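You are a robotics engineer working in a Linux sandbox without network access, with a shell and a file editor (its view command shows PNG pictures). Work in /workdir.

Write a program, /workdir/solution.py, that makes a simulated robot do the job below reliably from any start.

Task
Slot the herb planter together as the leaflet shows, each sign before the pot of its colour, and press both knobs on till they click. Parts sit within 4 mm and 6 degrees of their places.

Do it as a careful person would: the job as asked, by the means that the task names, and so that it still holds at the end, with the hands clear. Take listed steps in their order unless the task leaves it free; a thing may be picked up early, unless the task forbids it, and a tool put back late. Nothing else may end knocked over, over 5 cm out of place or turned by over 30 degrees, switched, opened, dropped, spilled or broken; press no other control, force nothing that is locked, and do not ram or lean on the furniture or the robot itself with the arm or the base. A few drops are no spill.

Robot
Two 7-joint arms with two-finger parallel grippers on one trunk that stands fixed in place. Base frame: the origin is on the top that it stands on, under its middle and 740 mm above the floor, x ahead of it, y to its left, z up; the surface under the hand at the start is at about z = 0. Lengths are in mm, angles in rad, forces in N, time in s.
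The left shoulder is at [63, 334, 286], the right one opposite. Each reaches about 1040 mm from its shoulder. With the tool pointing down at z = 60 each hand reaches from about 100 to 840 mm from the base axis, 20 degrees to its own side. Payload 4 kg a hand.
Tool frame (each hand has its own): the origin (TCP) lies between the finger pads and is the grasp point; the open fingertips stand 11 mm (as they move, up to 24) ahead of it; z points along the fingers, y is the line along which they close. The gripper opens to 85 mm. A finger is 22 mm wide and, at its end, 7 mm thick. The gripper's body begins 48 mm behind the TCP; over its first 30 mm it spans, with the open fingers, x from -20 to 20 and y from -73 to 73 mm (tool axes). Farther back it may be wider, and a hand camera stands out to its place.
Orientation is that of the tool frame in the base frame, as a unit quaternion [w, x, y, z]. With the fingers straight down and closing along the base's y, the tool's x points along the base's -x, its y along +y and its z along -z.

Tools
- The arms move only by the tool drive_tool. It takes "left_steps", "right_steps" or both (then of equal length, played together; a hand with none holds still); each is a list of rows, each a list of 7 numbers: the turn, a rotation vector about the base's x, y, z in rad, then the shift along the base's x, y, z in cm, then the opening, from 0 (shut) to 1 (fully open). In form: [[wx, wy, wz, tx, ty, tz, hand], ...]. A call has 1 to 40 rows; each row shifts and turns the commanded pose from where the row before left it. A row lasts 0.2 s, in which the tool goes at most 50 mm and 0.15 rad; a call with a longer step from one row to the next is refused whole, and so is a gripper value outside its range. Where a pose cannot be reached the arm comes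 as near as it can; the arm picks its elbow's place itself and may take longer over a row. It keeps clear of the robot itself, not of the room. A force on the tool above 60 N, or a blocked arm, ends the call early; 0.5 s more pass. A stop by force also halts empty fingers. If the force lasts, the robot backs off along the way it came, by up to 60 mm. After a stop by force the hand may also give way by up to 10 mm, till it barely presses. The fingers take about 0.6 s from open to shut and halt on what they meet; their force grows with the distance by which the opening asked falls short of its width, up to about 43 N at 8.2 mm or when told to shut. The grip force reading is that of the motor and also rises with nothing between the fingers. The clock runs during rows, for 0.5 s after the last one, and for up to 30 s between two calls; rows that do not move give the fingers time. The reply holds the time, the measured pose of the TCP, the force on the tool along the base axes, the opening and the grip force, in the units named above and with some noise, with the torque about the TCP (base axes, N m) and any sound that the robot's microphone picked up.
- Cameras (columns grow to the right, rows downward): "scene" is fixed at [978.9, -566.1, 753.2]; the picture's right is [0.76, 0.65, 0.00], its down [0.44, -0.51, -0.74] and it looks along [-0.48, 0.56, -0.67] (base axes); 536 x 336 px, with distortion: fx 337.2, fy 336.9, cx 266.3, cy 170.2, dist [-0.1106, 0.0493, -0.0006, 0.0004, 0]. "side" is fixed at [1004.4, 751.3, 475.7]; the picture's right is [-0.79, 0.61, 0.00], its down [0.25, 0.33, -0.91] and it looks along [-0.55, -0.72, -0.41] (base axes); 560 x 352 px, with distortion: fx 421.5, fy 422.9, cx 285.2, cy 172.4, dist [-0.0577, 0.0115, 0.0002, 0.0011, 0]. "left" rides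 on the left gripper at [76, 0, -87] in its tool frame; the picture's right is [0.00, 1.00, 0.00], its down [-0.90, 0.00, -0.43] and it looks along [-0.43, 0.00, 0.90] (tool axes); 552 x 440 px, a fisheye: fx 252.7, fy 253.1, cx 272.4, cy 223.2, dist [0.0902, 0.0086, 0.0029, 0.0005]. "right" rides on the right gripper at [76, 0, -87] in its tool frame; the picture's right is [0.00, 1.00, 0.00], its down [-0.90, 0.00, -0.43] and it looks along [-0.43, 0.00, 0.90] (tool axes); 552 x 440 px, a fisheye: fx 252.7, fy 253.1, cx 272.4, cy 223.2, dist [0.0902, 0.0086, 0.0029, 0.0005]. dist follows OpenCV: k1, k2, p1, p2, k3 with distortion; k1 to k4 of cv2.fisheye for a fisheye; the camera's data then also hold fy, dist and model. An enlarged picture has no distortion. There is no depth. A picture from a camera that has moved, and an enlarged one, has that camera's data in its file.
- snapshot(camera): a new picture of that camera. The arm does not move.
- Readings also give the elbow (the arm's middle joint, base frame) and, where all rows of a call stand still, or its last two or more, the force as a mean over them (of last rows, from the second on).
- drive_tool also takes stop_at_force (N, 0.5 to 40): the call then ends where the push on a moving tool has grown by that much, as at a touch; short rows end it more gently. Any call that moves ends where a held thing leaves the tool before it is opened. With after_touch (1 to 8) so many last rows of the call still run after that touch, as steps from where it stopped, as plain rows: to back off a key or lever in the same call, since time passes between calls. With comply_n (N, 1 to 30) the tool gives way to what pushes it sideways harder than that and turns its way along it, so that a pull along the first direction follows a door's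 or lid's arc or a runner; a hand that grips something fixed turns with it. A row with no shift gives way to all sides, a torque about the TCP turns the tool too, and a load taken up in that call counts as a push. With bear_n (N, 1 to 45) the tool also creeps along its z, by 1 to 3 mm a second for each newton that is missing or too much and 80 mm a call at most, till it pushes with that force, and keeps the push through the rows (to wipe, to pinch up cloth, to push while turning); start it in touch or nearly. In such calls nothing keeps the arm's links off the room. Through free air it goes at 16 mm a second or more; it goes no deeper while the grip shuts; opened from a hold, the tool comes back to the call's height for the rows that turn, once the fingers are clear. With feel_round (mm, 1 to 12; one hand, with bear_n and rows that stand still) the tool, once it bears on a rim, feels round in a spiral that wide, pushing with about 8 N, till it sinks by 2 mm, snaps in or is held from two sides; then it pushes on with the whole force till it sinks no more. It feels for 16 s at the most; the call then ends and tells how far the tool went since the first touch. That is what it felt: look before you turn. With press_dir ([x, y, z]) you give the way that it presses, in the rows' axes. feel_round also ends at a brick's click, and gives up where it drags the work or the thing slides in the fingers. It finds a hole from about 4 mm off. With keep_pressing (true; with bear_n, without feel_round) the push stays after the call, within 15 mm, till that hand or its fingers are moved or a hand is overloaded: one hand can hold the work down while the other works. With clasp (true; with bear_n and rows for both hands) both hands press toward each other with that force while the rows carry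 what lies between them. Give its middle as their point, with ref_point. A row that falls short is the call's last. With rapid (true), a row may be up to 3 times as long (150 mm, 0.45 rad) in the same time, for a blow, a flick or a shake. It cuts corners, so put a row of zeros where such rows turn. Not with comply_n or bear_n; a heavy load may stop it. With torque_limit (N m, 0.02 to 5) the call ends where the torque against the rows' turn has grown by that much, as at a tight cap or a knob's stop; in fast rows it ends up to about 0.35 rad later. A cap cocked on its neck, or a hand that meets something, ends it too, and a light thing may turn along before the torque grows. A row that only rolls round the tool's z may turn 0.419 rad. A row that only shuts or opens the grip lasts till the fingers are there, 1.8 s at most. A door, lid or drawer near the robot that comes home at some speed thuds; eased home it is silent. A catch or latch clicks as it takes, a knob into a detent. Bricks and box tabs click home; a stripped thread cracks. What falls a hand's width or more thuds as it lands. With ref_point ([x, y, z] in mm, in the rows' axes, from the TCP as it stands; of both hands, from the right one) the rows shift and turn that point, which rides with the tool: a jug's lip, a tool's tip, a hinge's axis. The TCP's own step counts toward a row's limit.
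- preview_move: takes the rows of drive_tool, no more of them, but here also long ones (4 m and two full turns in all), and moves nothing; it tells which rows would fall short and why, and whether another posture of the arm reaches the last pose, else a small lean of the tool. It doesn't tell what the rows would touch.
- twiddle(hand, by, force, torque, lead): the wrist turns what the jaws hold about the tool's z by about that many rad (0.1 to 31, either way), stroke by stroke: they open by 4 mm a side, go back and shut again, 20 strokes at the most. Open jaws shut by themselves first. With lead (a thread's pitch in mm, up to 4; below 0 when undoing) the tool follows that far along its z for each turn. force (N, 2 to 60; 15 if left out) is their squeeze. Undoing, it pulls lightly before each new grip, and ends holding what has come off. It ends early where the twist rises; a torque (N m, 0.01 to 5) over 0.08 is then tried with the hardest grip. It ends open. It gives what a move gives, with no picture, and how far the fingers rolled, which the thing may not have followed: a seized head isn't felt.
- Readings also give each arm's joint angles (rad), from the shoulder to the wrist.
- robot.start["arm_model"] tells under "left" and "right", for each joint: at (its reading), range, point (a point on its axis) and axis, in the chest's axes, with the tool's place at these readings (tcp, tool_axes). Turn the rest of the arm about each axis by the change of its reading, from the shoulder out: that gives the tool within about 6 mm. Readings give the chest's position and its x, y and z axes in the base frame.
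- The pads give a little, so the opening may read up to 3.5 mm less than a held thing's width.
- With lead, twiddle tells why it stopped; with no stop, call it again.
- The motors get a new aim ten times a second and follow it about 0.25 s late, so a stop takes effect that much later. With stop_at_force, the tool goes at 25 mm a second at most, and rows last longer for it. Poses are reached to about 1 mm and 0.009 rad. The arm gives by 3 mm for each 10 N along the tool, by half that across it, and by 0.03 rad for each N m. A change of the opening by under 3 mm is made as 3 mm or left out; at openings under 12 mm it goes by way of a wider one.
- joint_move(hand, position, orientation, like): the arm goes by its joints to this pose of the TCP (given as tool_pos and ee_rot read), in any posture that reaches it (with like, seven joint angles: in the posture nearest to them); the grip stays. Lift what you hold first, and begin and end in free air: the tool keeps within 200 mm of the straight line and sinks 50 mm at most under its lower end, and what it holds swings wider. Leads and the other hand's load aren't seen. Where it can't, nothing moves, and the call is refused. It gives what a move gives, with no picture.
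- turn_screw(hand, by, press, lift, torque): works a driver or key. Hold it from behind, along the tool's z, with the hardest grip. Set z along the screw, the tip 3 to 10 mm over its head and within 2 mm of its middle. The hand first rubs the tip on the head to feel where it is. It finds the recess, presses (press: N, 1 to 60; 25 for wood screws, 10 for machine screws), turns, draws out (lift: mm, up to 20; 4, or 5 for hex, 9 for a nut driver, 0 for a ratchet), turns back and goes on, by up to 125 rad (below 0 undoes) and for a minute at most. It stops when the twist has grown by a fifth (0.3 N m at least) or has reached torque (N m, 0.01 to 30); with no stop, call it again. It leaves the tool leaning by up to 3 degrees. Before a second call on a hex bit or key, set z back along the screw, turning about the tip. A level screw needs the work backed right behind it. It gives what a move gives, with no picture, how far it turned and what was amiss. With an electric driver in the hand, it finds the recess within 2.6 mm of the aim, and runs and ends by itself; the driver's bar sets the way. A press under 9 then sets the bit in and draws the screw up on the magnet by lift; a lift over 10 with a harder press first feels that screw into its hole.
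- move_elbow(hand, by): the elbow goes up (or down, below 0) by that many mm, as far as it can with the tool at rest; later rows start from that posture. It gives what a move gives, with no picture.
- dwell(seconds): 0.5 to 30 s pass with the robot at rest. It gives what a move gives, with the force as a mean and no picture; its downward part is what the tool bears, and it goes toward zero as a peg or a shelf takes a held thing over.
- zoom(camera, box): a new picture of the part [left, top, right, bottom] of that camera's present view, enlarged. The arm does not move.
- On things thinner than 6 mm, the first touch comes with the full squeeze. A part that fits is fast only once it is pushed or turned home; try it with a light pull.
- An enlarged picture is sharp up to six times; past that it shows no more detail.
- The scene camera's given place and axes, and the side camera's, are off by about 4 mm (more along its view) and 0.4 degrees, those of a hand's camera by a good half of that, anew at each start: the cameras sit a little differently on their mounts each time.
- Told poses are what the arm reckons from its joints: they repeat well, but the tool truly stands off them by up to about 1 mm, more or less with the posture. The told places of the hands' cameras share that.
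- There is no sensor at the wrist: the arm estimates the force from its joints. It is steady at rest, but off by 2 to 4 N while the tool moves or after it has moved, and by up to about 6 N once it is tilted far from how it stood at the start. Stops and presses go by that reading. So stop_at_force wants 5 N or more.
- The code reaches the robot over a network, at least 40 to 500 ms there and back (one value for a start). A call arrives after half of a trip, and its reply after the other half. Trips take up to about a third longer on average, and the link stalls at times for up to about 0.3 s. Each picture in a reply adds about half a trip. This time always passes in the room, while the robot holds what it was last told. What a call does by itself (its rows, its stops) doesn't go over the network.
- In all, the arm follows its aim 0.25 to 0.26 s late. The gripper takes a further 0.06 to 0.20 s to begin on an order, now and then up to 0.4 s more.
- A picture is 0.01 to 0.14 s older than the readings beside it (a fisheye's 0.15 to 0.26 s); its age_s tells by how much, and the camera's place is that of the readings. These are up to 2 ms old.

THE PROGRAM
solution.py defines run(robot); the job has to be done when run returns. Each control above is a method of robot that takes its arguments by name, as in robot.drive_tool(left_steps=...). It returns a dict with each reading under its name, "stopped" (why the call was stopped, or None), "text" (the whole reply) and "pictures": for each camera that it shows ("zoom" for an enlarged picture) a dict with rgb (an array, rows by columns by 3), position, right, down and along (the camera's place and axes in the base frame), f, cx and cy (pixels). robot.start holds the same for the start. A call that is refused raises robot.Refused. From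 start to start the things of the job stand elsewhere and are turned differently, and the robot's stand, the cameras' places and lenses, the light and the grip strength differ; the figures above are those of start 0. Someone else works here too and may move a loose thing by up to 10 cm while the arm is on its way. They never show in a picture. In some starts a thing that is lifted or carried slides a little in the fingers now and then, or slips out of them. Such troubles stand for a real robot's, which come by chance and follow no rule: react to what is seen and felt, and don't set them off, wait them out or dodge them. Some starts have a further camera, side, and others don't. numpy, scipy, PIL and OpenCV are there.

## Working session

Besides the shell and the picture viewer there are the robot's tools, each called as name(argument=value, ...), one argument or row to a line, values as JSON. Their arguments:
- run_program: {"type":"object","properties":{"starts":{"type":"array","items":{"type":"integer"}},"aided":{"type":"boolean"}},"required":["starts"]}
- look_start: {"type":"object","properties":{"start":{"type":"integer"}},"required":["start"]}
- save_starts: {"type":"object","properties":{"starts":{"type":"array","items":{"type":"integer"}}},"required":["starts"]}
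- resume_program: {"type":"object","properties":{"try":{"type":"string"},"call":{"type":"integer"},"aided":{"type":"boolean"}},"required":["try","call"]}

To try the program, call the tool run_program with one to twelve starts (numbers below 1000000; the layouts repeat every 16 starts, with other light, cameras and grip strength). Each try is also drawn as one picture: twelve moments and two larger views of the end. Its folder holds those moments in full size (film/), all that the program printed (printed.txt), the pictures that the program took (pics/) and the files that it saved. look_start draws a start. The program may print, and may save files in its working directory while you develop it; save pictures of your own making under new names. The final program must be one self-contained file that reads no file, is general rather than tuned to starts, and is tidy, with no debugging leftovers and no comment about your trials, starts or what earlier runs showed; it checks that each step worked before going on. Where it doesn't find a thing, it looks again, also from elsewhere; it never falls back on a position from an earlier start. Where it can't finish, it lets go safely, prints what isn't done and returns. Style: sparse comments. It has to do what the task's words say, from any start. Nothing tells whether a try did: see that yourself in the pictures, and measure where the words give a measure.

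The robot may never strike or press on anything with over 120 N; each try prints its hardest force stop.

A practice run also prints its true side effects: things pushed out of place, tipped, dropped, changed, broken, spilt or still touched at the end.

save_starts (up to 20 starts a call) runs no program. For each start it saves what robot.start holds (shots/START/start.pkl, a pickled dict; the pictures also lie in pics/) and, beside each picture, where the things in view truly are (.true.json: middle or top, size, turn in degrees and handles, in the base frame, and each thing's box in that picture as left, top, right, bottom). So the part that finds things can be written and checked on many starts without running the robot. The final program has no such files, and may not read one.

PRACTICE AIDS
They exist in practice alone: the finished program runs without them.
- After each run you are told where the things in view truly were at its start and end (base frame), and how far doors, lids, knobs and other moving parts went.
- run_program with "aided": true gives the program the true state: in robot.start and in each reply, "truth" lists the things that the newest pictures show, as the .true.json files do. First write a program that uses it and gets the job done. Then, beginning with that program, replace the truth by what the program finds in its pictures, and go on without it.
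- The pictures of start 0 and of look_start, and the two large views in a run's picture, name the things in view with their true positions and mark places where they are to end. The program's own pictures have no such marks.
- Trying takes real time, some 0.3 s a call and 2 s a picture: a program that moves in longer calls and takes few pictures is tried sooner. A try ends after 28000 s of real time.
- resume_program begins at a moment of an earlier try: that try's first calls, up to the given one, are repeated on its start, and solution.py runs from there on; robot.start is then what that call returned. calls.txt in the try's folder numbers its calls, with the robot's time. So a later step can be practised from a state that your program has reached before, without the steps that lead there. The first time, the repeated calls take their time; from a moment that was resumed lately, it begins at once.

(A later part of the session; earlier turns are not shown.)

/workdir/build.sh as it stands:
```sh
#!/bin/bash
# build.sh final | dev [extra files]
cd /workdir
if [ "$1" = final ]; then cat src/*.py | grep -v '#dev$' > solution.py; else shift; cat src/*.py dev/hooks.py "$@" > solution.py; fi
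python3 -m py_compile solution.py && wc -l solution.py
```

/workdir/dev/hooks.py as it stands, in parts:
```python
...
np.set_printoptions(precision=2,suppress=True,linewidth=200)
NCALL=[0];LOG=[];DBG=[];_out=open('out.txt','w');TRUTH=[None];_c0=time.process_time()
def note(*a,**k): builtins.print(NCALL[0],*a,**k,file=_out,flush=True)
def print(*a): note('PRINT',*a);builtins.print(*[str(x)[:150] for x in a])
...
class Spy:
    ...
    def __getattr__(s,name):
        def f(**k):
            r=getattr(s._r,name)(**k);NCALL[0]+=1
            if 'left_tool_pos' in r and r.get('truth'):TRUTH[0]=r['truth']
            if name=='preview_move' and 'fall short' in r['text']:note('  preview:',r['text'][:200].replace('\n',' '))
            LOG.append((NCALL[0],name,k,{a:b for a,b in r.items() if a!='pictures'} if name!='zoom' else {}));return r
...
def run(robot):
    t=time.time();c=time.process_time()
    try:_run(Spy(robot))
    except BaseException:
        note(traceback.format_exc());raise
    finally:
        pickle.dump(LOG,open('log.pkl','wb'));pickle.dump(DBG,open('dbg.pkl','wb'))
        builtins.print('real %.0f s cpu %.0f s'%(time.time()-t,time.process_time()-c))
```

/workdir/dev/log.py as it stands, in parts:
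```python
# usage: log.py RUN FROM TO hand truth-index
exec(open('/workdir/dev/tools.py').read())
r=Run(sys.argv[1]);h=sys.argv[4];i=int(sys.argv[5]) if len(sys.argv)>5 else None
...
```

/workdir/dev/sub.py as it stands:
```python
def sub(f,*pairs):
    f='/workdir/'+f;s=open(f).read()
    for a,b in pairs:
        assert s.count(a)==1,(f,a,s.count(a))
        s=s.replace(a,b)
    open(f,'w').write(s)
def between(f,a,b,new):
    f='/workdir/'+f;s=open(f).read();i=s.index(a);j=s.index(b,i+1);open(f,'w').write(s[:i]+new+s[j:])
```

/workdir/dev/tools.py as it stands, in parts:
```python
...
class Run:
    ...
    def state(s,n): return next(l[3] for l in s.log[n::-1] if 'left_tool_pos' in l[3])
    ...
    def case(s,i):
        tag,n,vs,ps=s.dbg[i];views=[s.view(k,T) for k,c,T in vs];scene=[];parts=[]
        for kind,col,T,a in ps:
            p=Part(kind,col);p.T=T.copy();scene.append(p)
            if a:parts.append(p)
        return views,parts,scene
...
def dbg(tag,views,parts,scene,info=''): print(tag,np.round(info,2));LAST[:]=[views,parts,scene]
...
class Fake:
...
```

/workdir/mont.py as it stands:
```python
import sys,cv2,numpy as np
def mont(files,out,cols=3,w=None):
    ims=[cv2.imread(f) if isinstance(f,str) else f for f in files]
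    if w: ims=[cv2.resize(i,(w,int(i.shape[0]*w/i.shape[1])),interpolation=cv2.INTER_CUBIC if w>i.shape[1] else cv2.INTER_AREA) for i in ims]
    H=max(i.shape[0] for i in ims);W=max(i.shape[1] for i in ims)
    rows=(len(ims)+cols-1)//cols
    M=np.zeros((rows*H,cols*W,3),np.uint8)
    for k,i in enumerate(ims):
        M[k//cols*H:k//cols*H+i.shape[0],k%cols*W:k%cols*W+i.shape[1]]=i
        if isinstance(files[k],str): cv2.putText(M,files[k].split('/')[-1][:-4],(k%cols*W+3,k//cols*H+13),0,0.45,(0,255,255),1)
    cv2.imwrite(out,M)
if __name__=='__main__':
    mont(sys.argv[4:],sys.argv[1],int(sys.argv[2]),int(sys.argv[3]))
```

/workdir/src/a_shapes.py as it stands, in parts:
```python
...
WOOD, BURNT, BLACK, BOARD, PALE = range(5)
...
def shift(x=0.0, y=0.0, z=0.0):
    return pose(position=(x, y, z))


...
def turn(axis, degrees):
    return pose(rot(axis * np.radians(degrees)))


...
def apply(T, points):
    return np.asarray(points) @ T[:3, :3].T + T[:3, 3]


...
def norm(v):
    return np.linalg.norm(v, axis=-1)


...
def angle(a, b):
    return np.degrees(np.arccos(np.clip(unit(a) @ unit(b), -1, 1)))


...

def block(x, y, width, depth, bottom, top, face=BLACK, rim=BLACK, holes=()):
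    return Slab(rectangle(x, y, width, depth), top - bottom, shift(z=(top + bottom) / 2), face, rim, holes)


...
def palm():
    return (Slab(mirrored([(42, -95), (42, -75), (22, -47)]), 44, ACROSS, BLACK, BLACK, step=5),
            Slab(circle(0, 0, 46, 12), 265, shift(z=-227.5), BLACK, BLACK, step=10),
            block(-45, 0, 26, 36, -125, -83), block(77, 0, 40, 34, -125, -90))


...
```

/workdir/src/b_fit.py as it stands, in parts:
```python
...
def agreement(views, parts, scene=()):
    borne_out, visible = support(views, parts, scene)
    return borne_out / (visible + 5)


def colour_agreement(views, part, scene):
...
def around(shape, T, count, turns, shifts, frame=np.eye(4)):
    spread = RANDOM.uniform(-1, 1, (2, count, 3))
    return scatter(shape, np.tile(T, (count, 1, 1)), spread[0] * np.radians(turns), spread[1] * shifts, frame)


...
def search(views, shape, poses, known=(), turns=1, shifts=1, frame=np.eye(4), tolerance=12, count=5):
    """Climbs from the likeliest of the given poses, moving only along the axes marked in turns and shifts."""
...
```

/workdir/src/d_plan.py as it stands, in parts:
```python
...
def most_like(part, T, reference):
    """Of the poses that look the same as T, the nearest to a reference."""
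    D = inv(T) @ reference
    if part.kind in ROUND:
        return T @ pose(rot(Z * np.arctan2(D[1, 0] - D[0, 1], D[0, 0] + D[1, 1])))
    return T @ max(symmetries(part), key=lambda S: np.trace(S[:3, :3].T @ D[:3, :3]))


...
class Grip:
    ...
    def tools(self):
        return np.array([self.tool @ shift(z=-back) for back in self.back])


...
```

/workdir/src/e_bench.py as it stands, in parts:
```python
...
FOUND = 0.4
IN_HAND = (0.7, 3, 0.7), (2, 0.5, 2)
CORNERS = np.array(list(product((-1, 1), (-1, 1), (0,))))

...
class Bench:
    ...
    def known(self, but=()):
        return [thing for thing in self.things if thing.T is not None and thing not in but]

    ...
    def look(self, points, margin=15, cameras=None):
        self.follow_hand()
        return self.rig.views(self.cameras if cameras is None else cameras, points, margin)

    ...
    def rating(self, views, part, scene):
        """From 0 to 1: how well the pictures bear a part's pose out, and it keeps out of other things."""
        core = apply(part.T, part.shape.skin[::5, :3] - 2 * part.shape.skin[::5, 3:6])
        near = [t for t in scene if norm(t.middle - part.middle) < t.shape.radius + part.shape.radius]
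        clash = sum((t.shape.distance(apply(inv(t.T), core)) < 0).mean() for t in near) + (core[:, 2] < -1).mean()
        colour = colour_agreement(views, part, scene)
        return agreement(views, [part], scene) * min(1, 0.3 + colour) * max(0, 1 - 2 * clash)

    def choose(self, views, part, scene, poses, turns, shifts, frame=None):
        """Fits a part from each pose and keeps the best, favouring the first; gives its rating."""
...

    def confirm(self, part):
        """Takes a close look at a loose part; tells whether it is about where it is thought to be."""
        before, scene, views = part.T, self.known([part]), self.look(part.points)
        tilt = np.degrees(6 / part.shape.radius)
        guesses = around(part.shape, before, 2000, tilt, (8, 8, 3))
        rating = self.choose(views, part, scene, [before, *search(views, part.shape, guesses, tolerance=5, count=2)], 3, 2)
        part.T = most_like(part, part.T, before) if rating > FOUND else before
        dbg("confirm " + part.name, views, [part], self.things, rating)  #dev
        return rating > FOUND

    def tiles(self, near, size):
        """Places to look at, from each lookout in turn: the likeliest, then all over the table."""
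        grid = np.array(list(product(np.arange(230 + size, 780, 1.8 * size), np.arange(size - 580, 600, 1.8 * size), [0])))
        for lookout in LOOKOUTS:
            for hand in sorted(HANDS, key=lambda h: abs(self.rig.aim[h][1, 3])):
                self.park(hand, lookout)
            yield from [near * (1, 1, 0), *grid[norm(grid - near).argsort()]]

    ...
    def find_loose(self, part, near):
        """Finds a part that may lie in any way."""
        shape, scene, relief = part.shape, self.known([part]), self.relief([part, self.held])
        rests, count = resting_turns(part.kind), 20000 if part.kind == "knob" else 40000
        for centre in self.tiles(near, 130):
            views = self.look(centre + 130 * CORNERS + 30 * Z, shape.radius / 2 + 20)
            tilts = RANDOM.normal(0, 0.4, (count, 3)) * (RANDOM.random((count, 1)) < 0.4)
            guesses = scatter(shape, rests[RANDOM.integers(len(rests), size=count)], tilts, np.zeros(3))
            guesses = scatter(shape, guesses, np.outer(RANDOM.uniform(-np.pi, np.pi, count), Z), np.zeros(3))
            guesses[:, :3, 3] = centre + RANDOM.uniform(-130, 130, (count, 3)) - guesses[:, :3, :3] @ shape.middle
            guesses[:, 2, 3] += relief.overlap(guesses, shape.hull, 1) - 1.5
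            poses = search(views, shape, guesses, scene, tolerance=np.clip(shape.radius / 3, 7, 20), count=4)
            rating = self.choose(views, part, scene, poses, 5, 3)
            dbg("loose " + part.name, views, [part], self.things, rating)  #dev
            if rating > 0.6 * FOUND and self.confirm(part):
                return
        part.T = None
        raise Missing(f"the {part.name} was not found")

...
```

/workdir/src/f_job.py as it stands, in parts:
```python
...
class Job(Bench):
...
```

View /tmp/a.png

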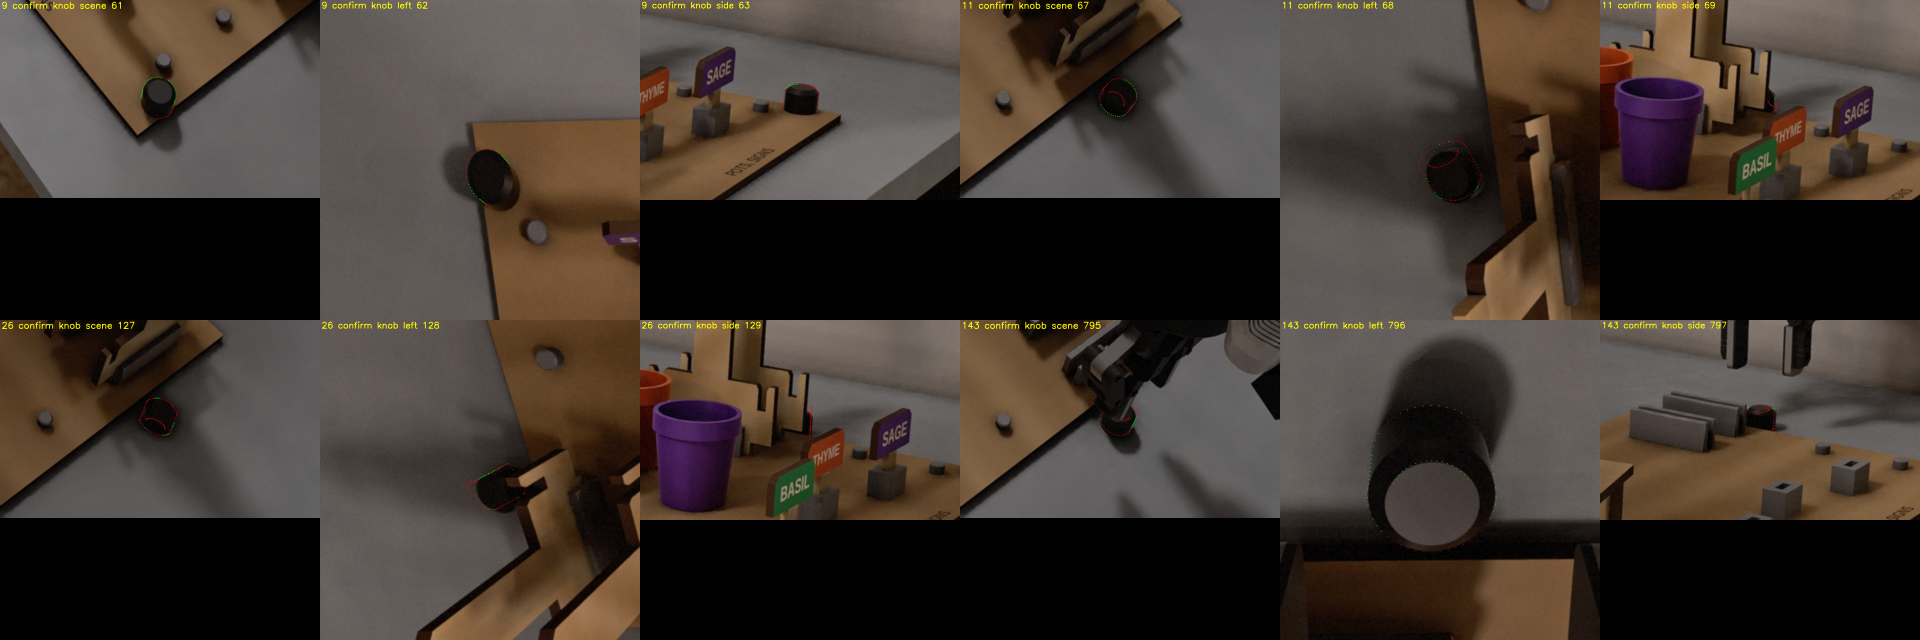

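```bash
cd /workdir && python3 - <<'EOF'
exec(open('dev/sub.py').read())
sub('src/a_shapes.py',("face=BLACK, rim=BLACK, holes=()):","face=PALE, rim=PALE, holes=()):"),
("block(-45, 0, 26, 36, -125, -83), block(77, 0, 40, 34, -125, -90))","block(-45, 0, 26, 36, -125, -83, BLACK, BLACK), block(77, 0, 40, 34, -125, -90, BLACK, BLACK))"))
between('src/e_bench.py','    def confirm(','    def tiles(','''    def confirm(self, part):
        """Takes a close look at a loose part; tells whether it is about where it is thought to be."""
        before, scene, views = part.T, self.known([part]), self.look(part.points)
        tilt = np.degrees(6 / part.shape.radius)
        guesses = around(part.shape, before, 2000, tilt, (8, 8, 3))
        poses = [before, *search(views, part.shape, guesses, tolerance=5, count=2)]
        if part.kind == "knob":
            poses += [shift(*apply(poses[1], part.shape.middle)) @ T @ shift(*-part.shape.middle) for T in KNOB_TURNS]
        rating = self.choose(views, part, scene, poses, tilt / 2, 2)
        part.T = most_like(part, part.T, before) if rating > FOUND else before
        dbg("confirm " + part.name, views, [part], self.things, rating)  #dev
        return rating > FOUND

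''')
sub('src/e_bench.py',("CORNERS =","KNOB_TURNS = [turn(Z, yaw) @ turn(X, tilt) for tilt, step in ((0, 360), (20, 90), (90, 45), (180, 360))\n              for yaw in range(0, 360, step)]\nCORNERS ="),("(core[:, 2] < -1)","(core[:, 2] < 0)"))
EOF
cat >> dev/tools.py <<'EOF'
def replay(r,i):
    """A Job whose things and pictures are those of a logged case."""
    views,parts,scene=r.case(i);j=Job(Fake());j.things=scene;j.look=lambda *a,**k:views;return j,views,parts
def true_of(r,n,p):
    c=apply(p.T,(0,0,p.shape.hi[2]/2));t=min((t for t in r.state(n)['truth'] if p.kind in t['name'] and 'board' not in t['name']),key=lambda t:norm(c-t['centre']))
    return f"err {c-t['centre']} tilt {angle(p.T[:3,2],Z):.0f}/{t.get('tilt')}"
EOF
cat > /tmp/t4.py <<'EOF'
exec(open('/workdir/dev/tools.py').read())
r=Run('12.7')
for i in [7,9,11,18,24,26,128,136,140,142,143,145]:
    j,views,parts=replay(r,i);t=time.time();j.confirm(parts[0]);print('   ',i,'%.1fs'%(time.time()-t),true_of(r,r.dbg[i][1],parts[0]),'colour %.2f'%colour_agreement(views,parts[0],j.things))
EOF
python3 /tmp/t4.py
```

```text
    choose knob [0.4  0.36 0.23 0.7  0.58 0.55 0.68 0.65 0.24 0.31 0.24 0.29 0.24 0.16 0.3  0.35 0.41]
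confirm knob 0.7
    7 1.2s err [ 1.06  0.62 -1.45] tilt 2/0 colour 0.99
    choose knob [0.76 0.73 0.6  0.81 0.75 0.68 0.24 0.32 0.26 0.3  0.23 0.29 0.29 0.35 0.63]
confirm knob 0.81
    9 1.1s err [ 1.07  0.58 -1.18] tilt 1/0 colour 0.99
    choose knob [0.34 0.1  0.15 0.45 0.43 0.3  0.16 0.49 0.15 0.1  0.16 0.11 0.17 0.1  0.17 0.17 0.12]
confirm knob 0.49
    11 1.3s err [ 0.94  1.1  -1.82] tilt 6/0 colour 0.99
    choose knob [0.17 0.1  0.1  0.17 0.16 0.18 0.12 0.12 0.06 0.19 0.13 0.2  0.1  0.15 0.1  0.23 0.12]
confirm knob 0.23
    18 1.3s err [-269.48 -385.46  115.39] tilt 161/0 colour 0.38
    choose knob [0.29 0.26 0.24 0.16 0.11 0.13 0.17 0.14 0.14 0.25 0.16 0.11 0.14 0.24 0.14 0.09 0.16]
confirm knob 0.29
    24 1.0s err [-152.67 -878.2     4.81] tilt 91/0 colour 0.99
    choose knob [0.46 0.33 0.31 0.6  0.57 0.59 0.63 0.55 0.23 0.3  0.38 0.24 0.32 0.2  0.26 0.25 0.23]
confirm knob 0.63
    26 1.3s err [ 1.28  0.72 -1.38] tilt 5/0 colour 0.99
    choose knob [0.84 0.81 0.81 0.8  0.74 0.71 0.6  0.8  0.19 0.37 0.36 0.36 0.23 0.3  0.3  0.33 0.63]
confirm knob 0.84
    128 1.2s err [ 0.12 -0.03 -0.25] tilt 0/0 colour 0.99
    choose knob [0.34 0.32 0.3  0.67 0.66 0.65 0.65 0.65 0.17 0.28 0.34 0.31 0.19 0.21 0.3  0.29 0.61]
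confirm knob 0.67
    136 1.2s err [ 0.96  0.18 -0.17] tilt 1/0 colour 0.99
    choose knob [0.32 0.29 0.28 0.75 0.59 0.75 0.75 0.75 0.21 0.32 0.34 0.23 0.22 0.31 0.26 0.25 0.63]
confirm knob 0.75
    140 1.1s err [ 1.26  0.81 -1.12] tilt 1/0 colour 0.99
    choose knob [0.49 0.54 0.05 0.7  0.52 0.71 0.66 0.72 0.16 0.28 0.32 0.21 0.16 0.3  0.23 0.24 0.55]
confirm knob 0.72
    142 1.1s err [ 1.25  0.83 -1.27] tilt 1/0 colour 0.99
    choose knob [0.59 0.57 0.31 0.65 0.53 0.64 0.64 0.59 0.19 0.16 0.31 0.29 0.23 0.3  0.21 0.22 0.59]
confirm knob 0.65
    143 1.2s err [ 0.5   0.14 -0.39] tilt 2/0 colour 0.98
    choose knob [0.41 0.32 0.32 0.9  0.9  0.87 0.87 0.89 0.36 0.21 0.34 0.29 0.24 0.26 0.17 0.31 0.32]
confirm knob 0.9
    145 1.7s err [ 0.32  2.18 -1.03] tilt 1/0 colour 0.99
```

```bash
cd /workdir && python3 - <<'EOF'
exec(open('dev/sub.py').read())
sub('src/e_bench.py',('''        colour = colour_agreement(views, part, scene)
        return agreement(views, [part], scene) * min(1, 0.3 + colour) * max(0, 1 - 2 * clash)''','''        colour, likelihood = colour_agreement(views, part, scene), 1 if part.T[2, 2] > 0.7 else 0.93
        return agreement(views, [part], scene) * min(1, 0.3 + colour) * max(0, 1 - 2 * clash) * likelihood'''),
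("if rating > 0.6 * FOUND and self.confirm(part)","if rating > FOUND / 3 and self.confirm(part)"))
sub('dev/hooks.py',("r=getattr(s._r,name)(**k);NCALL[0]+=1","t=time.time();r=getattr(s._r,name)(**k);NCALL[0]+=1;SPENT.setdefault(k.get('camera',name),[]).append(time.time()-t)"),
("NCALL=[0];","SPENT={};NCALL=[0];"),("        pickle.dump(LOG","        note({k:(len(v),round(sum(v))) for k,v in SPENT.items()})\n        pickle.dump(LOG"))
EOF
./build.sh dev
```

```text
1726 solution.py
```

run_program(
  starts=[0,1,2,3,5,8,10,11],
  aided=true,
)

```text
start 0: the program ran to its end; ended at 1027 s after 713 calls; force stops 0; side effects: none; picture: runs/013_start0/film.png
truly, at the start (base frame, mm): planter floor middle [435.0, -26.0, 9.0], turned 90.0 degrees; end panel middle [427.0, 384.0, 81.0], turned 86.0 degrees; side rail middle [445.0, -304.0, 24.0], turned 89.0 degrees; end panel middle [431.0, 432.0, 81.0], turned 86.0 degrees; side rail middle [407.0, -303.0, 24.0], turned 89.0 degrees; planter deck middle [580.0, -307.0, 23.0], turned 89.0 degrees; handle bar middle [488.0, -305.0, 25.0], turned 89.0 degrees; herb pot middle [391.0, 226.0, 37.0], turned 86.0 degrees; basil sign middle [556.0, 210.0, 33.0], turned 86.0 degrees; herb pot middle [398.0, 314.0, 37.0], turned 86.0 degrees; thyme sign middle [548.0, 282.0, 33.0], turned 86.0 degrees; herb pot middle [470.0, 264.0, 37.0], turned 86.0 degrees; sage sign middle [567.0, 353.0, 33.0], turned 86.0 degrees; locking knob middle [642.0, 324.0, 9.0], turned -39.0 degrees; locking knob middle [539.0, 439.0, 15.0], turned 167.0 degrees; pot board middle [488.0, 317.0, 14.0], turned 86.0 degrees
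truly, at the end (base frame, mm): planter floor middle [435.0, -26.0, 9.0], turned 90.0 degrees; end panel middle [435.0, -136.0, 82.0], turned 90.0 degrees; side rail middle [394.0, -26.0, 42.0], turned 90.0 degrees; end panel middle [435.0, 84.0, 82.0], turned 90.0 degrees; side rail middle [476.0, -26.0, 42.0], turned 90.0 degrees; planter deck middle [435.0, -26.0, 63.0], turned 90.0 degrees; handle bar middle [435.0, -26.0, 143.0], turned 90.0 degrees; herb pot middle [429.0, -94.0, 49.0], turned 45.0 degrees; basil sign middle [466.0, -94.0, 63.0], turned 90.0 degrees; herb pot middle [430.0, -26.0, 49.0], turned 45.0 degrees; thyme sign middle [466.0, -26.0, 63.0], turned 90.0 degrees; herb pot middle [430.0, 42.0, 49.0], turned 30.0 degrees; sage sign middle [467.0, 42.0, 63.0], turned 90.0 degrees; locking knob middle [435.0, -136.0, 156.0], turned -81.0 degrees; locking knob middle [435.0, 84.0, 156.0], turned 122.0 degrees; pot board middle [488.0, 317.0, 14.0], turned 86.0 degrees
The planter is assembled and both knobs have clicked.
real 1586 s cpu 150 s

start 1: the program ran to its end; ended at 673 s after 757 calls; force stops 0; side effects: none; picture: runs/013_start1/film.png
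truly, at the start (base frame, mm): planter floor middle [495.0, 29.0, 9.0], turned 66.0 degrees; end panel middle [431.0, 381.0, 81.0], turned 93.0 degrees; side rail middle [445.0, -282.0, 24.0], turned 95.0 degrees; end panel middle [428.0, 429.0, 81.0], turned 93.0 degrees; side rail middle [407.0, -286.0, 24.0], turned 95.0 degrees; planter deck middle [579.0, -271.0, 23.0], turned 95.0 degrees; handle bar middle [488.0, -279.0, 25.0], turned 95.0 degrees; herb pot middle [415.0, 220.0, 37.0], turned 93.0 degrees; basil sign middle [581.0, 225.0, 33.0], turned 93.0 degrees; herb pot middle [411.0, 308.0, 37.0], turned 93.0 degrees; thyme sign middle [564.0, 296.0, 33.0], turned 93.0 degrees; herb pot middle [489.0, 268.0, 37.0], turned 93.0 degrees; sage sign middle [574.0, 368.0, 33.0], turned 93.0 degrees; locking knob middle [638.0, 394.0, 11.0], turned 116.0 degrees; locking knob middle [562.0, 427.0, 15.0], turned -142.0 degrees; pot board middle [500.0, 322.0, 14.0], turned 93.0 degrees
truly, at the end (base frame, mm): planter floor middle [496.0, 29.0, 9.0], turned 66.0 degrees; end panel middle [452.0, -72.0, 82.0], turned 67.0 degrees; side rail middle [458.0, 45.0, 42.0], turned 66.0 degrees; end panel middle [540.0, 130.0, 82.0], turned 67.0 degrees; side rail middle [533.0, 13.0, 42.0], turned 66.0 degrees; planter deck middle [495.0, 29.0, 63.0], turned 66.0 degrees; handle bar middle [496.0, 29.0, 143.0], turned 66.0 degrees; herb pot middle [463.0, -30.0, 49.0], turned 82.0 degrees; basil sign middle [497.0, -46.0, 63.0], turned 67.0 degrees; herb pot middle [490.0, 32.0, 49.0], turned 37.0 degrees; thyme sign middle [524.0, 17.0, 63.0], turned 66.0 degrees; herb pot middle [517.0, 93.0, 49.0], turned 120.0 degrees; sage sign middle [551.0, 79.0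, 63.0], turned 66.0 degrees; locking knob middle [452.0, -72.0, 156.0], turned 85.0 degrees; locking knob middle [540.0, 130.0, 156.0], turned 167.0 degrees; pot board middle [499.0, 323.0, 14.0], turned 93.0 degrees
The planter is assembled and both knobs have clicked.
real 1207 s cpu 157 s

start 2: the program ran to its end; ended at 774 s after 717 calls; force stops 0; side effects: none; picture: runs/013_start2/film.png
truly, at the start (base frame, mm): planter floor middle [501.0, 40.0, 9.0], turned 80.0 degrees; end panel middle [480.0, 388.0, 81.0], turned 91.0 degrees; side rail middle [500.0, -265.0, 24.0], turned 91.0 degrees; end panel middle [478.0, 436.0, 81.0], turned 91.0 degrees; side rail middle [462.0, -266.0, 24.0], turned 91.0 degrees; planter deck middle [635.0, -263.0, 23.0], turned 91.0 degrees; handle bar middle [543.0, -265.0, 25.0], turned 91.0 degrees; herb pot middle [460.0, 228.0, 37.0], turned 91.0 degrees; basil sign middle [626.0, 228.0, 33.0], turned 91.0 degrees; herb pot middle [457.0, 316.0, 37.0], turned 91.0 degrees; thyme sign middle [610.0, 300.0, 33.0], turned 91.0 degrees; herb pot middle [534.0, 274.0, 37.0], turned 91.0 degrees; sage sign middle [622.0, 372.0, 33.0], turned 91.0 degrees; locking knob middle [572.0, 395.0, 15.0], turned 176.0 degrees; locking knob middle [650.0, 457.0, 15.0], turned 1.0 degrees; planter leaflet middle [236.0, 33.0, 133.0], turned 77.0 degrees
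truly, at the end (base frame, mm): planter floor middle [501.0, 40.0, 9.0], turned 80.0 degrees; end panel middle [481.0, -68.0, 82.0], turned 79.0 degrees; side rail middle [461.0, 47.0, 42.0], turned 80.0 degrees; end panel middle [521.0, 148.0, 82.0], turned 80.0 degrees; side rail middle [541.0, 32.0, 42.0], turned 79.0 degrees; planter deck middle [501.0, 40.0, 63.0], turned 80.0 degrees; handle bar middle [501.0, 40.0, 143.0], turned 80.0 degrees; herb pot middle [483.0, -26.0, 49.0], turned 35.0 degrees; basil sign middle [519.0, -33.0, 63.0], turned 80.0 degrees; herb pot middle [495.0, 40.0, 49.0], turned 35.0 degrees; thyme sign middle [532.0, 35.0, 63.0], turned 80.0 degrees; herb pot middle [507.0, 107.0, 49.0], turned 34.0 degrees; sage sign middle [544.0, 101.0, 63.0], turned 80.0 degrees; locking knob middle [481.0, -68.0, 156.0], turned 115.0 degrees; locking knob middle [521.0, 148.0, 156.0], turned -28.0 degrees; pot board middle [547.0, 328.0, 14.0], turned 91.0 degrees
The planter is assembled and both knobs have clicked.
real 1346 s cpu 151 s

start 3: the program ran to its end; ended at 885 s after 878 calls; force stops 0; side effects: none; picture: runs/013_start3/film.png
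truly, at the start (base frame, mm): planter floor middle [525.0, 26.0, 9.0], turned 103.0 degrees; end panel middle [434.0, 377.0, 81.0], turned 90.0 degrees; side rail middle [423.0, -292.0, 24.0], turned 94.0 degrees; end panel middle [434.0, 425.0, 81.0], turned 90.0 degrees; side rail middle [385.0, -294.0, 24.0], turned 94.0 degrees; planter deck middle [558.0, -283.0, 23.0], turned 94.0 degrees; handle bar middle [466.0, -289.0, 25.0], turned 94.0 degrees; herb pot middle [410.0, 217.0, 37.0], turned 90.0 degrees; basil sign middle [576.0, 213.0, 33.0], turned 90.0 degrees; herb pot middle [410.0, 305.0, 37.0], turned 90.0 degrees; thyme sign middle [562.0, 285.0, 33.0], turned 90.0 degrees; herb pot middle [486.0, 261.0, 37.0], turned 90.0 degrees; sage sign middle [576.0, 357.0, 33.0], turned 90.0 degrees; locking knob middle [641.0, 450.0, 9.0], turned -6.0 degrees; locking knob middle [379.0, 460.0, 12.0], turned -90.0 degrees; planter leaflet middle [203.0, -13.0, 133.0], turned 95.0 degrees
truly, at the end (base frame, mm): planter floor middle [525.0, 26.0, 9.0], turned 103.0 degrees; end panel middle [551.0, -81.0, 82.0], turned 103.0 degrees; side rail middle [486.0, 17.0, 42.0], turned 104.0 degrees; end panel middle [500.0, 133.0, 82.0], turned 103.0 degrees; side rail middle [565.0, 36.0, 42.0], turned 103.0 degrees; planter deck middle [525.0, 26.0, 63.0], turned 104.0 degrees; handle bar middle [525.0, 26.0, 143.0], turned 104.0 degrees; herb pot middle [536.0, -41.0, 49.0], turned 73.0 degrees; basil sign middle [572.0, -33.0, 63.0], turned 104.0 degrees; herb pot middle [520.0, 25.0, 49.0], turned 59.0 degrees; thyme sign middle [556.0, 33.0, 63.0], turned 104.0 degrees; herb pot middle [504.0, 91.0, 49.0], turned 58.0 degrees; sage sign middle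 [540.0, 100.0, 63.0], turned 103.0 degrees; locking knob middle [551.0, -81.0, 156.0], turned -27.0 degrees; locking knob middle [500.0, 133.0, 156.0], turned -178.0 degrees; pot board middle [500.0, 315.0, 14.0], turned 90.0 degrees
The planter is assembled and both knobs have clicked.
real 1506 s cpu 205 s

start 5: the program ran to its end; ended at 754 s after 796 calls; force stops 0; side effects: none; picture: runs/013_start5/film.png
truly, at the start (base frame, mm): planter floor middle [484.0, 20.0, 9.0], turned 91.0 degrees; end panel middle [434.0, 377.0, 81.0], turned 90.0 degrees; side rail middle [439.0, -272.0, 24.0], turned 93.0 degrees; end panel middle [434.0, 425.0, 81.0], turned 90.0 degrees; side rail middle [401.0, -274.0, 24.0], turned 93.0 degrees; planter deck middle [574.0, -265.0, 23.0], turned 93.0 degrees; handle bar middle [482.0, -270.0, 25.0], turned 93.0 degrees; herb pot middle [410.0, 217.0, 37.0], turned 90.0 degrees; basil sign middle [576.0, 213.0, 33.0], turned 90.0 degrees; herb pot middle [410.0, 305.0, 37.0], turned 90.0 degrees; thyme sign middle [562.0, 285.0, 33.0], turned 90.0 degrees; herb pot middle [486.0, 261.0, 37.0], turned 90.0 degrees; sage sign middle [576.0, 357.0, 33.0], turned 90.0 degrees; locking knob middle [425.0, 460.0, 12.0], turned 39.0 degrees; locking knob middle [641.0, 344.0, 11.0], turned -19.0 degrees; planter leaflet middle [207.0, 29.0, 133.0], turned 76.0 degrees
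truly, at the end (base frame, mm): planter floor middle [484.0, 20.0, 9.0], turned 91.0 degrees; end panel middle [486.0, -90.0, 82.0], turned 91.0 degrees; side rail middle [444.0, 19.0, 42.0], turned 91.0 degrees; end panel middle [482.0, 130.0, 82.0], turned 91.0 degrees; side rail middle [525.0, 21.0, 42.0], turned 91.0 degrees; planter deck middle [485.0, 20.0, 63.0], turned 91.0 degrees; handle bar middle [484.0, 20.0, 143.0], turned 91.0 degrees; herb pot middle [481.0, -48.0, 49.0], turned 46.0 degrees; basil sign middle [517.0, -48.0, 63.0], turned 91.0 degrees; herb pot middle [479.0, 20.0, 49.0], turned 46.0 degrees; thyme sign middle [516.0, 20.0, 63.0], turned 91.0 degrees; herb pot middle [478.0, 88.0, 49.0], turned 47.0 degrees; sage sign middle [515.0, 88.0, 63.0], turned 91.0 degrees; locking knob middle [482.0, 130.0, 156.0], turned -34.0 degrees; locking knob middle [486.0, -90.0, 156.0], turned -51.0 degrees; pot board middle [500.0, 315.0, 14.0], turned 90.0 degrees
The planter is assembled and both knobs have clicked.
real 1343 s cpu 177 s

start 8: the program ran to its end; ended at 656 s after 725 calls; force stops 0; side effects: none; picture: runs/013_start8/film.png
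truly, at the start (base frame, mm): planter floor middle [505.0, -4.0, 9.0], turned 99.0 degrees; end panel middle [434.0, 377.0, 81.0], turned 90.0 degrees; side rail middle [436.0, -302.0, 24.0], turned 94.0 degrees; end panel middle [434.0, 425.0, 81.0], turned 90.0 degrees; side rail middle [398.0, -305.0, 24.0], turned 94.0 degrees; planter deck middle [571.0, -294.0, 23.0], turned 94.0 degrees; handle bar middle [479.0, -300.0, 25.0], turned 94.0 degrees; herb pot middle [410.0, 217.0, 37.0], turned 90.0 degrees; basil sign middle [576.0, 213.0, 33.0], turned 90.0 degrees; herb pot middle [410.0, 305.0, 37.0], turned 90.0 degrees; thyme sign middle [562.0, 285.0, 33.0], turned 90.0 degrees; herb pot middle [486.0, 261.0, 37.0], turned 90.0 degrees; sage sign middle [576.0, 357.0, 33.0], turned 90.0 degrees; locking knob middle [627.0, 379.0, 15.0], turned 40.0 degrees; locking knob middle [642.0, 211.0, 11.0], turned 53.0 degrees; planter leaflet middle [216.0, 18.0, 133.0], turned 89.0 degrees
truly, at the end (base frame, mm): planter floor middle [505.0, -5.0, 9.0], turned 99.0 degrees; end panel middle [523.0, -113.0, 82.0], turned 99.0 degrees; side rail middle [465.0, -11.0, 42.0], turned 99.0 degrees; end panel middle [488.0, 104.0, 82.0], turned 99.0 degrees; side rail middle [546.0, 2.0, 42.0], turned 99.0 degrees; planter deck middle [506.0, -4.0, 63.0], turned 99.0 degrees; handle bar middle [505.0, -5.0, 143.0], turned 99.0 degrees; herb pot middle [510.0, -73.0, 49.0], turned 69.0 degrees; basil sign middle [547.0, -67.0, 63.0], turned 99.0 degrees; herb pot middle [500.0, -6.0, 49.0], turned 54.0 degrees; thyme sign middle [536.0, 0.0, 63.0], turned 99.0 degrees; herb pot middle [488.0, 61.0, 49.0], turned 54.0 degrees; sage sign middle [526.0, 68.0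, 63.0], turned 99.0 degrees; locking knob middle [523.0, -113.0, 156.0], turned -78.0 degrees; locking knob middle [488.0, 104.0, 156.0], turned 15.0 degrees; pot board middle [500.0, 314.0, 14.0], turned 90.0 degrees
The planter is assembled and both knobs have clicked.
real 1184 s cpu 159 s

start 10: the program ran to its end; ended at 856 s after 709 calls; force stops 0; side effects: none; picture: runs/013_start10/film.png
truly, at the start (base frame, mm): planter floor middle [513.0, 37.0, 9.0], turned 92.0 degrees; end panel middle [434.0, 377.0, 81.0], turned 90.0 degrees; side rail middle [449.0, -262.0, 24.0], turned 88.0 degrees; end panel middle [434.0, 425.0, 81.0], turned 90.0 degrees; side rail middle [411.0, -261.0, 24.0], turned 88.0 degrees; planter deck middle [584.0, -266.0, 23.0], turned 88.0 degrees; handle bar middle [492.0, -263.0, 25.0], turned 88.0 degrees; herb pot middle [410.0, 217.0, 37.0], turned 90.0 degrees; basil sign middle [576.0, 213.0, 33.0], turned 90.0 degrees; herb pot middle [410.0, 305.0, 37.0], turned 90.0 degrees; thyme sign middle [562.0, 285.0, 33.0], turned 90.0 degrees; herb pot middle [486.0, 261.0, 37.0], turned 90.0 degrees; sage sign middle [576.0, 357.0, 33.0], turned 90.0 degrees; locking knob middle [437.0, 461.0, 11.0], turned -8.0 degrees; locking knob middle [608.0, 433.0, 15.0], turned 31.0 degrees; planter leaflet middle [181.0, 65.0, 133.0], turned 90.0 degrees
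truly, at the end (base frame, mm): planter floor middle [513.0, 37.0, 9.0], turned 92.0 degrees; end panel middle [516.0, -73.0, 82.0], turned 92.0 degrees; side rail middle [472.0, 36.0, 42.0], turned 92.0 degrees; end panel middle [510.0, 147.0, 82.0], turned 92.0 degrees; side rail middle [554.0, 38.0, 42.0], turned 92.0 degrees; planter deck middle [514.0, 37.0, 63.0], turned 92.0 degrees; handle bar middle [513.0, 37.0, 143.0], turned 92.0 degrees; herb pot middle [510.0, -32.0, 49.0], turned 47.0 degrees; basil sign middle [547.0, -30.0, 63.0], turned 92.0 degrees; herb pot middle [508.0, 36.0, 49.0], turned 46.0 degrees; thyme sign middle [544.0, 37.0, 63.0], turned 92.0 degrees; herb pot middle [506.0, 104.0, 49.0], turned 47.0 degrees; sage sign middle [543.0, 106.0, 63.0], turned 92.0 degrees; locking knob middle [510.0, 147.0, 156.0], turned -95.0 degrees; locking knob middle [516.0, -73.0, 156.0], turned -39.0 degrees; pot board middle [500.0, 315.0, 14.0], turned 90.0 degrees
The planter is assembled and both knobs have clicked.
real 1381 s cpu 155 s

start 11: the program ran to its end; ended at 782 s after 729 calls; force stops 0; side effects: none; picture: runs/013_start11/film.png
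truly, at the start (base frame, mm): planter floor middle [511.0, 37.0, 9.0], turned 89.0 degrees; end panel middle [434.0, 377.0, 81.0], turned 90.0 degrees; side rail middle [442.0, -297.0, 24.0], turned 86.0 degrees; end panel middle [434.0, 425.0, 81.0], turned 90.0 degrees; side rail middle [405.0, -294.0, 24.0], turned 86.0 degrees; planter deck middle [577.0, -305.0, 23.0], turned 86.0 degrees; handle bar middle [485.0, -299.0, 25.0], turned 86.0 degrees; herb pot middle [410.0, 217.0, 37.0], turned 90.0 degrees; basil sign middle [576.0, 213.0, 33.0], turned 90.0 degrees; herb pot middle [410.0, 305.0, 37.0], turned 90.0 degrees; thyme sign middle [562.0, 285.0, 33.0], turned 90.0 degrees; herb pot middle [486.0, 261.0, 37.0], turned 90.0 degrees; sage sign middle [576.0, 357.0, 33.0], turned 90.0 degrees; locking knob middle [591.0, 456.0, 12.0], turned 84.0 degrees; locking knob middle [652.0, 437.0, 9.0], turned -147.0 degrees; planter leaflet middle [229.0, 2.0, 133.0], turned 97.0 degrees
truly, at the end (base frame, mm): planter floor middle [511.0, 37.0, 9.0], turned 89.0 degrees; end panel middle [509.0, -73.0, 82.0], turned 89.0 degrees; side rail middle [471.0, 38.0, 42.0], turned 89.0 degrees; end panel middle [514.0, 147.0, 82.0], turned 89.0 degrees; side rail middle [553.0, 37.0, 42.0], turned 89.0 degrees; planter deck middle [511.0, 37.0, 63.0], turned 89.0 degrees; handle bar middle [512.0, 37.0, 143.0], turned 89.0 degrees; herb pot middle [504.0, -31.0, 49.0], turned 44.0 degrees; basil sign middle [541.0, -31.0, 63.0], turned 89.0 degrees; herb pot middle [505.0, 37.0, 49.0], turned 59.0 degrees; thyme sign middle [542.0, 37.0, 63.0], turned 89.0 degrees; herb pot middle [507.0, 105.0, 49.0], turned 44.0 degrees; sage sign middle [544.0, 105.0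, 63.0], turned 89.0 degrees; locking knob middle [514.0, 147.0, 156.0], turned -30.0 degrees; locking knob middle [509.0, -73.0, 156.0], turned 169.0 degrees; pot board middle [500.0, 315.0, 14.0], turned 90.0 degrees
The planter is assembled and both knobs have clicked.
real 1300 s cpu 148 s
```

```bash
cd /workdir && cp -r src old/src_v2
python3 dev/events.py 13 | cut -c1-150; grep -h "PRINT\|missed\|touched\|preview\|elbow" runs/013*/out.txt | grep -v "assembled" | cut -c1-170; tail -1 runs/013_start0/out.txt; grep -h snap runs/013*/out.txt | cut -c1-120; for d in runs/013*; do echo $d $(grep -c "loose knob" $d/out.txt) $(grep -c "==" $d/out.txt) $(grep -c " in [TF]" $d/out.txt) $(grep -c " grasp " $d/out.txt); done
```

```text
== 013_start0 980.1 713 {'drive_tool': (200, 749), 'left': (140, 194), 'right': (121, 160), 'scene':
  79 t136 1:end panel slid [1 0 5] 0 0 mv [   6 -520    2] 
  300 t455 7:herb pot slid [0 1 3] 1 0 mv [0 0 0] 
  387 t579 11:herb pot slid [0 0 3] 0 0 mv [0 0 0] 
  465 t690 10:thyme sign slid [ 0  0 10] 0 0 mv [0 0 0] 
  505 t746 12:sage sign slid [ 1  0 12] 0 0 mv [0 0 0] 
  627 t935 14:locking knob slid [ 0 -1  0] 0 3 mv [  1   0 -21] 
== 013_start1 658.8 757 {'drive_tool': (222, 641), 'left': (144, 114), 'right': (124, 93), 'scene': 
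  72 t83 1:end panel slid [-2  0 13] 0 0 mv [ 1  0 35] 
  159 t166 2:side rail slid [0 0 3] 1 0 mv [ 16 326  45] 
  337 t319 7:herb pot slid [0 0 2] 0 0 mv [0 0 0] 
  381 t358 9:herb pot slid [0 0 9] 0 0 mv [0 0 0] 
  405 t382 11:herb pot slid [ 0  0 -2] 0 1 mv [  27 -174   50] 
  419 t394 11:herb pot slid [0 0 2] 0 1 mv [  0   0 -47] 
  460 t431 8:basil sign slid [ 0 -1  3] 0 1 mv [  0   0 -31] 
  490 t462 10:thyme sign slid [0 0 4] 0 1 mv [  0   1 -22] 
  502 t470 10:thyme sign slid [0 0 8] 0 0 mv [0 0 0] 
  542 t506 12:sage sign slid [ 0  0 13] 1 0 mv [0 0 0] 
  618 t580 13:locking knob slid [-1  0 -1] 17 1 mv [-192 -464  146] 
  667 t628 14:locking knob slid [ 0 -1 -2] 0 1 mv [ -22 -297  141] 
== 013_start2 748.3 717 {'drive_tool': (211, 683), 'left': (140, 146), 'right': (114, 114), 'scene':
  346 t395 9:herb pot slid [1 0 3] 0 0 mv [0 0 0] 
  393 t446 11:herb pot slid [0 0 4] 1 0 mv [0 0 0] 
  417 t475 8:basil sign slid [-1  0  6] 0 0 mv [-107 -261   50] 
  471 t530 10:thyme sign slid [0 0 8] 0 0 mv [0 0 0] 
  494 t557 12:sage sign slid [0 0 2] 0 0 mv [ -78 -271   50] 
  513 t573 12:sage sign slid [ 1  0 10] 1 0 mv [0 0 0] 
== 013_start3 858.9 878 {'drive_tool': (214, 674), 'left': (178, 165), 'right': (150, 136), 'scene':
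  518 t518 9:herb pot slid [ 1 -1  4] 0 0 mv [0 0 0] 
  560 t560 11:herb pot slid [ 1 -1  3] 0 0 mv [0 0 0] 
  638 t642 10:thyme sign slid [ 0  1 14] 0 0 mv [0 0 0] 
  678 t682 12:sage sign slid [ 2  0 13] 0 0 mv [0 0 0] 
  791 t822 14:locking knob slid [ 0 -1  1] 18 3 mv [ 119 -330  144] 
  797 t827 14:locking knob slid [0 0 0] 3 1 mv [ -1  -1 -21] 
== 013_start5 734.1 796 {'drive_tool': (210, 654), 'left': (158, 136), 'right': (136, 112), 'scene':
  378 t373 7:herb pot slid [1 0 4] 1 0 mv [0 0 0] 
  545 t532 10:thyme sign slid [ 0 -1 11] 0 0 mv [0 0 0] 
  585 t568 12:sage sign slid [ 1 -1 10] 0 0 mv [0 0 0] 
  662 t649 14:locking knob slid [ 0  0 -1] 17 3 mv [-157 -432  146] 
  709 t699 13:locking knob slid [0 0 0] 18 0 mv [  57 -332  144] 
== 013_start8 641.4 725 {'drive_tool': (194, 609), 'left': (144, 113), 'right': (125, 94), 'scene': 
  217 t213 4:side rail slid [1 0 6] 1 0 mv [145 306  44] 
  257 t250 5:planter deck slid [0 0 5] 0 0 mv [-65 290 125] 
  358 t346 9:herb pot slid [0 0 3] 0 0 mv [0 0 0] 
  400 t383 11:herb pot slid [0 1 3] 0 0 mv [0 0 0] 
  478 t456 10:thyme sign slid [-1 -1  9] 0 0 mv [0 0 0] 
  520 t491 12:sage sign slid [ 2  0 11] 0 0 mv [0 0 0] 
  547 t520 6:handle bar slid [1 1 4] 0 0 mv [ 23 296 127] 
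  587 t560 13:locking knob slid [-2  0 -2] 0 1 mv [-102 -492  143] 
  637 t609 14:locking knob slid [0 0 0] 17 2 mv [-159 -105  143] 
== 013_start10 822.0 709 {'drive_tool': (195, 678), 'left': (141, 154), 'right': (119, 126), 'scene':
  79 t116 1:end panel slid [0 0 3] 0 0 mv [  82 -450    2] 
  236 t306 5:planter deck slid [0 1 7] 0 1 mv [-69 304 127] 
  296 t380 7:herb pot slid [0 1 3] 0 0 mv [0 0 0] 
  461 t578 10:thyme sign slid [-1  0 11] 0 0 mv [0 0 0] 
  503 t624 12:sage sign slid [ 2  0 11] 0 0 mv [0 0 0] 
  620 t781 13:locking knob slid [-1  0 -2] 18 0 mv [  70 -315  145] 
  626 t787 13:locking knob slid [ 0  0 -1] 0 3 mv [  2   0 -23] 
== 013_start11 757.2 729 {'drive_tool': (222, 664), 'left': (139, 135), 'right': (118, 112), 'scene':
  350 t396 9:herb pot slid [0 1 3] 1 0 mv [0 0 0] 
  473 t527 10:thyme sign slid [ 0  0 13] 1 0 mv [1 0 0] 
  514 t569 12:sage sign slid [ 2  0 14] 0 0 mv [0 0 0] 
  593 t660 14:locking knob slid [-1  0  1] 0 2 mv [  1  -2 -21] 
  639 t717 13:locking knob slid [0 1 0] 25 0 mv [ -80 -310  142] 
713 {'drive_tool': (200, 749), 'left': (140, 194), 'right': (121, 160), 'scene': (112, 138), 'side': (112, 122), 'preview_move': (28, 35)}
757 {'drive_tool': (222, 641), 'left': (144, 114), 'right': (124, 93), 'scene': (118, 85), 'side': (118, 58), 'preview_move': (31, 24)}
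709 {'drive_tool': (195, 678), 'left': (141, 154), 'right': (119, 126), 'scene': (113, 112), 'side': (113, 90), 'preview_move': (28, 29)}
729 {'drive_tool': (222, 664), 'left': (139, 135), 'right': (118, 112), 'scene': (111, 99), 'side': (111, 78), 'preview_move': (28, 24)}
717 {'drive_tool': (211, 683), 'left': (140, 146), 'right': (114, 114), 'scene': (112, 107), 'side': (112, 81), 'preview_move': (28, 26)}
878 {'drive_tool': (214, 674), 'left': (178, 165), 'right': (150, 136), 'scene': (154, 156), 'side': (154, 102), 'preview_move': (28, 25)}
796 {'drive_tool': (210, 654), 'left': (158, 136), 'right': (136, 112), 'scene': (132, 120), 'side': (132, 79), 'preview_move': (28, 22)}
725 {'drive_tool': (194, 609), 'left': (144, 113), 'right': (125, 94), 'scene': (117, 89), 'side': (117, 58), 'preview_move': (28, 22)}
713 {'drive_tool': (200, 749), 'left': (140, 194), 'right': (121, 160), 'scene': (112, 138), 'side': (112, 122), 'preview_move': (28, 35)}
606   press [-0.12 -0.52  0.09] [ -0.68   3.27 -19.08] [-3.4  0.1 25.9] snap
654   press [ 0.04 -0.47 -0.26] [ -0.52   1.53 -16.09] [-5.3  0.1 29.2] snap
652   press [ 0.11 -0.65 -0.82] [ -1.28   2.13 -16.08] [-2.9  0.8 19.9] snap
699   press [ 0.31  0.31 -0.89] [ -2.27   1.29 -16.06] [-2.6 -0.6 22.4] snap
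605   press [ 0.09 -0.7  -0.29] [ -0.76   1.82 -15.86] [-3.4 -0.9 18.8] snap
651   press [ 0.39 -0.4  -0.68] [ -0.68   0.77 -12.92] [-4.2 -1.4 18.7] snap
624   press [ 0.21 -0.42 -0.59] [ -2.04   3.07 -21.98] [-2.3  1.1 29.3] snap
671   press [ 0.24 -0.82 -0.47] [-0.6   0.52 -7.13] [-3.  -0.2 12.4] snap
614   press [ 0.13 -0.8  -0.27] [ -1.11   2.99 -19.03] [-5.3  1.  26.2] snap
659   press [ 0.18 -0.34 -1.07] [ -1.19   1.57 -15.91] [-4.5 -0.5 25.1] snap
776   press [-0.22 -0.8  -0.47] [ -0.64   3.43 -19.09] [-3.  -1.6 22.5] snap
820   press [ 0.39 -0.19 -0.91] [ -1.02   0.58 -10.02] [-1.4 -0.7 15.5] snap
694   press [-0.19 -1.27 -0.71] [ 0.47  0.99 -9.94] [-4.3  0.8 12. ] snap
738   press [-0.15 -1.2  -0.67] [ -0.2    1.31 -12.99] [-5.3  2.3 21.7] snap
621   press [-0.04 -0.23 -1.04] [ -1.57   1.68 -15.99] [ 0.3 -0.6 16.7] snap
667   press [ 0.19 -0.21 -1.44] [ -2.52   1.78 -16.07] [ 1.3 -1.  25.2] snap
runs/013_start0 2 14 14 14
runs/013_start1 2 14 15 17
runs/013_start10 2 14 14 14
runs/013_start11 2 14 14 14
runs/013_start2 2 14 14 14
runs/013_start3 27 14 14 14
runs/013_start5 13 14 14 14
runs/013_start8 4 14 14 14
```

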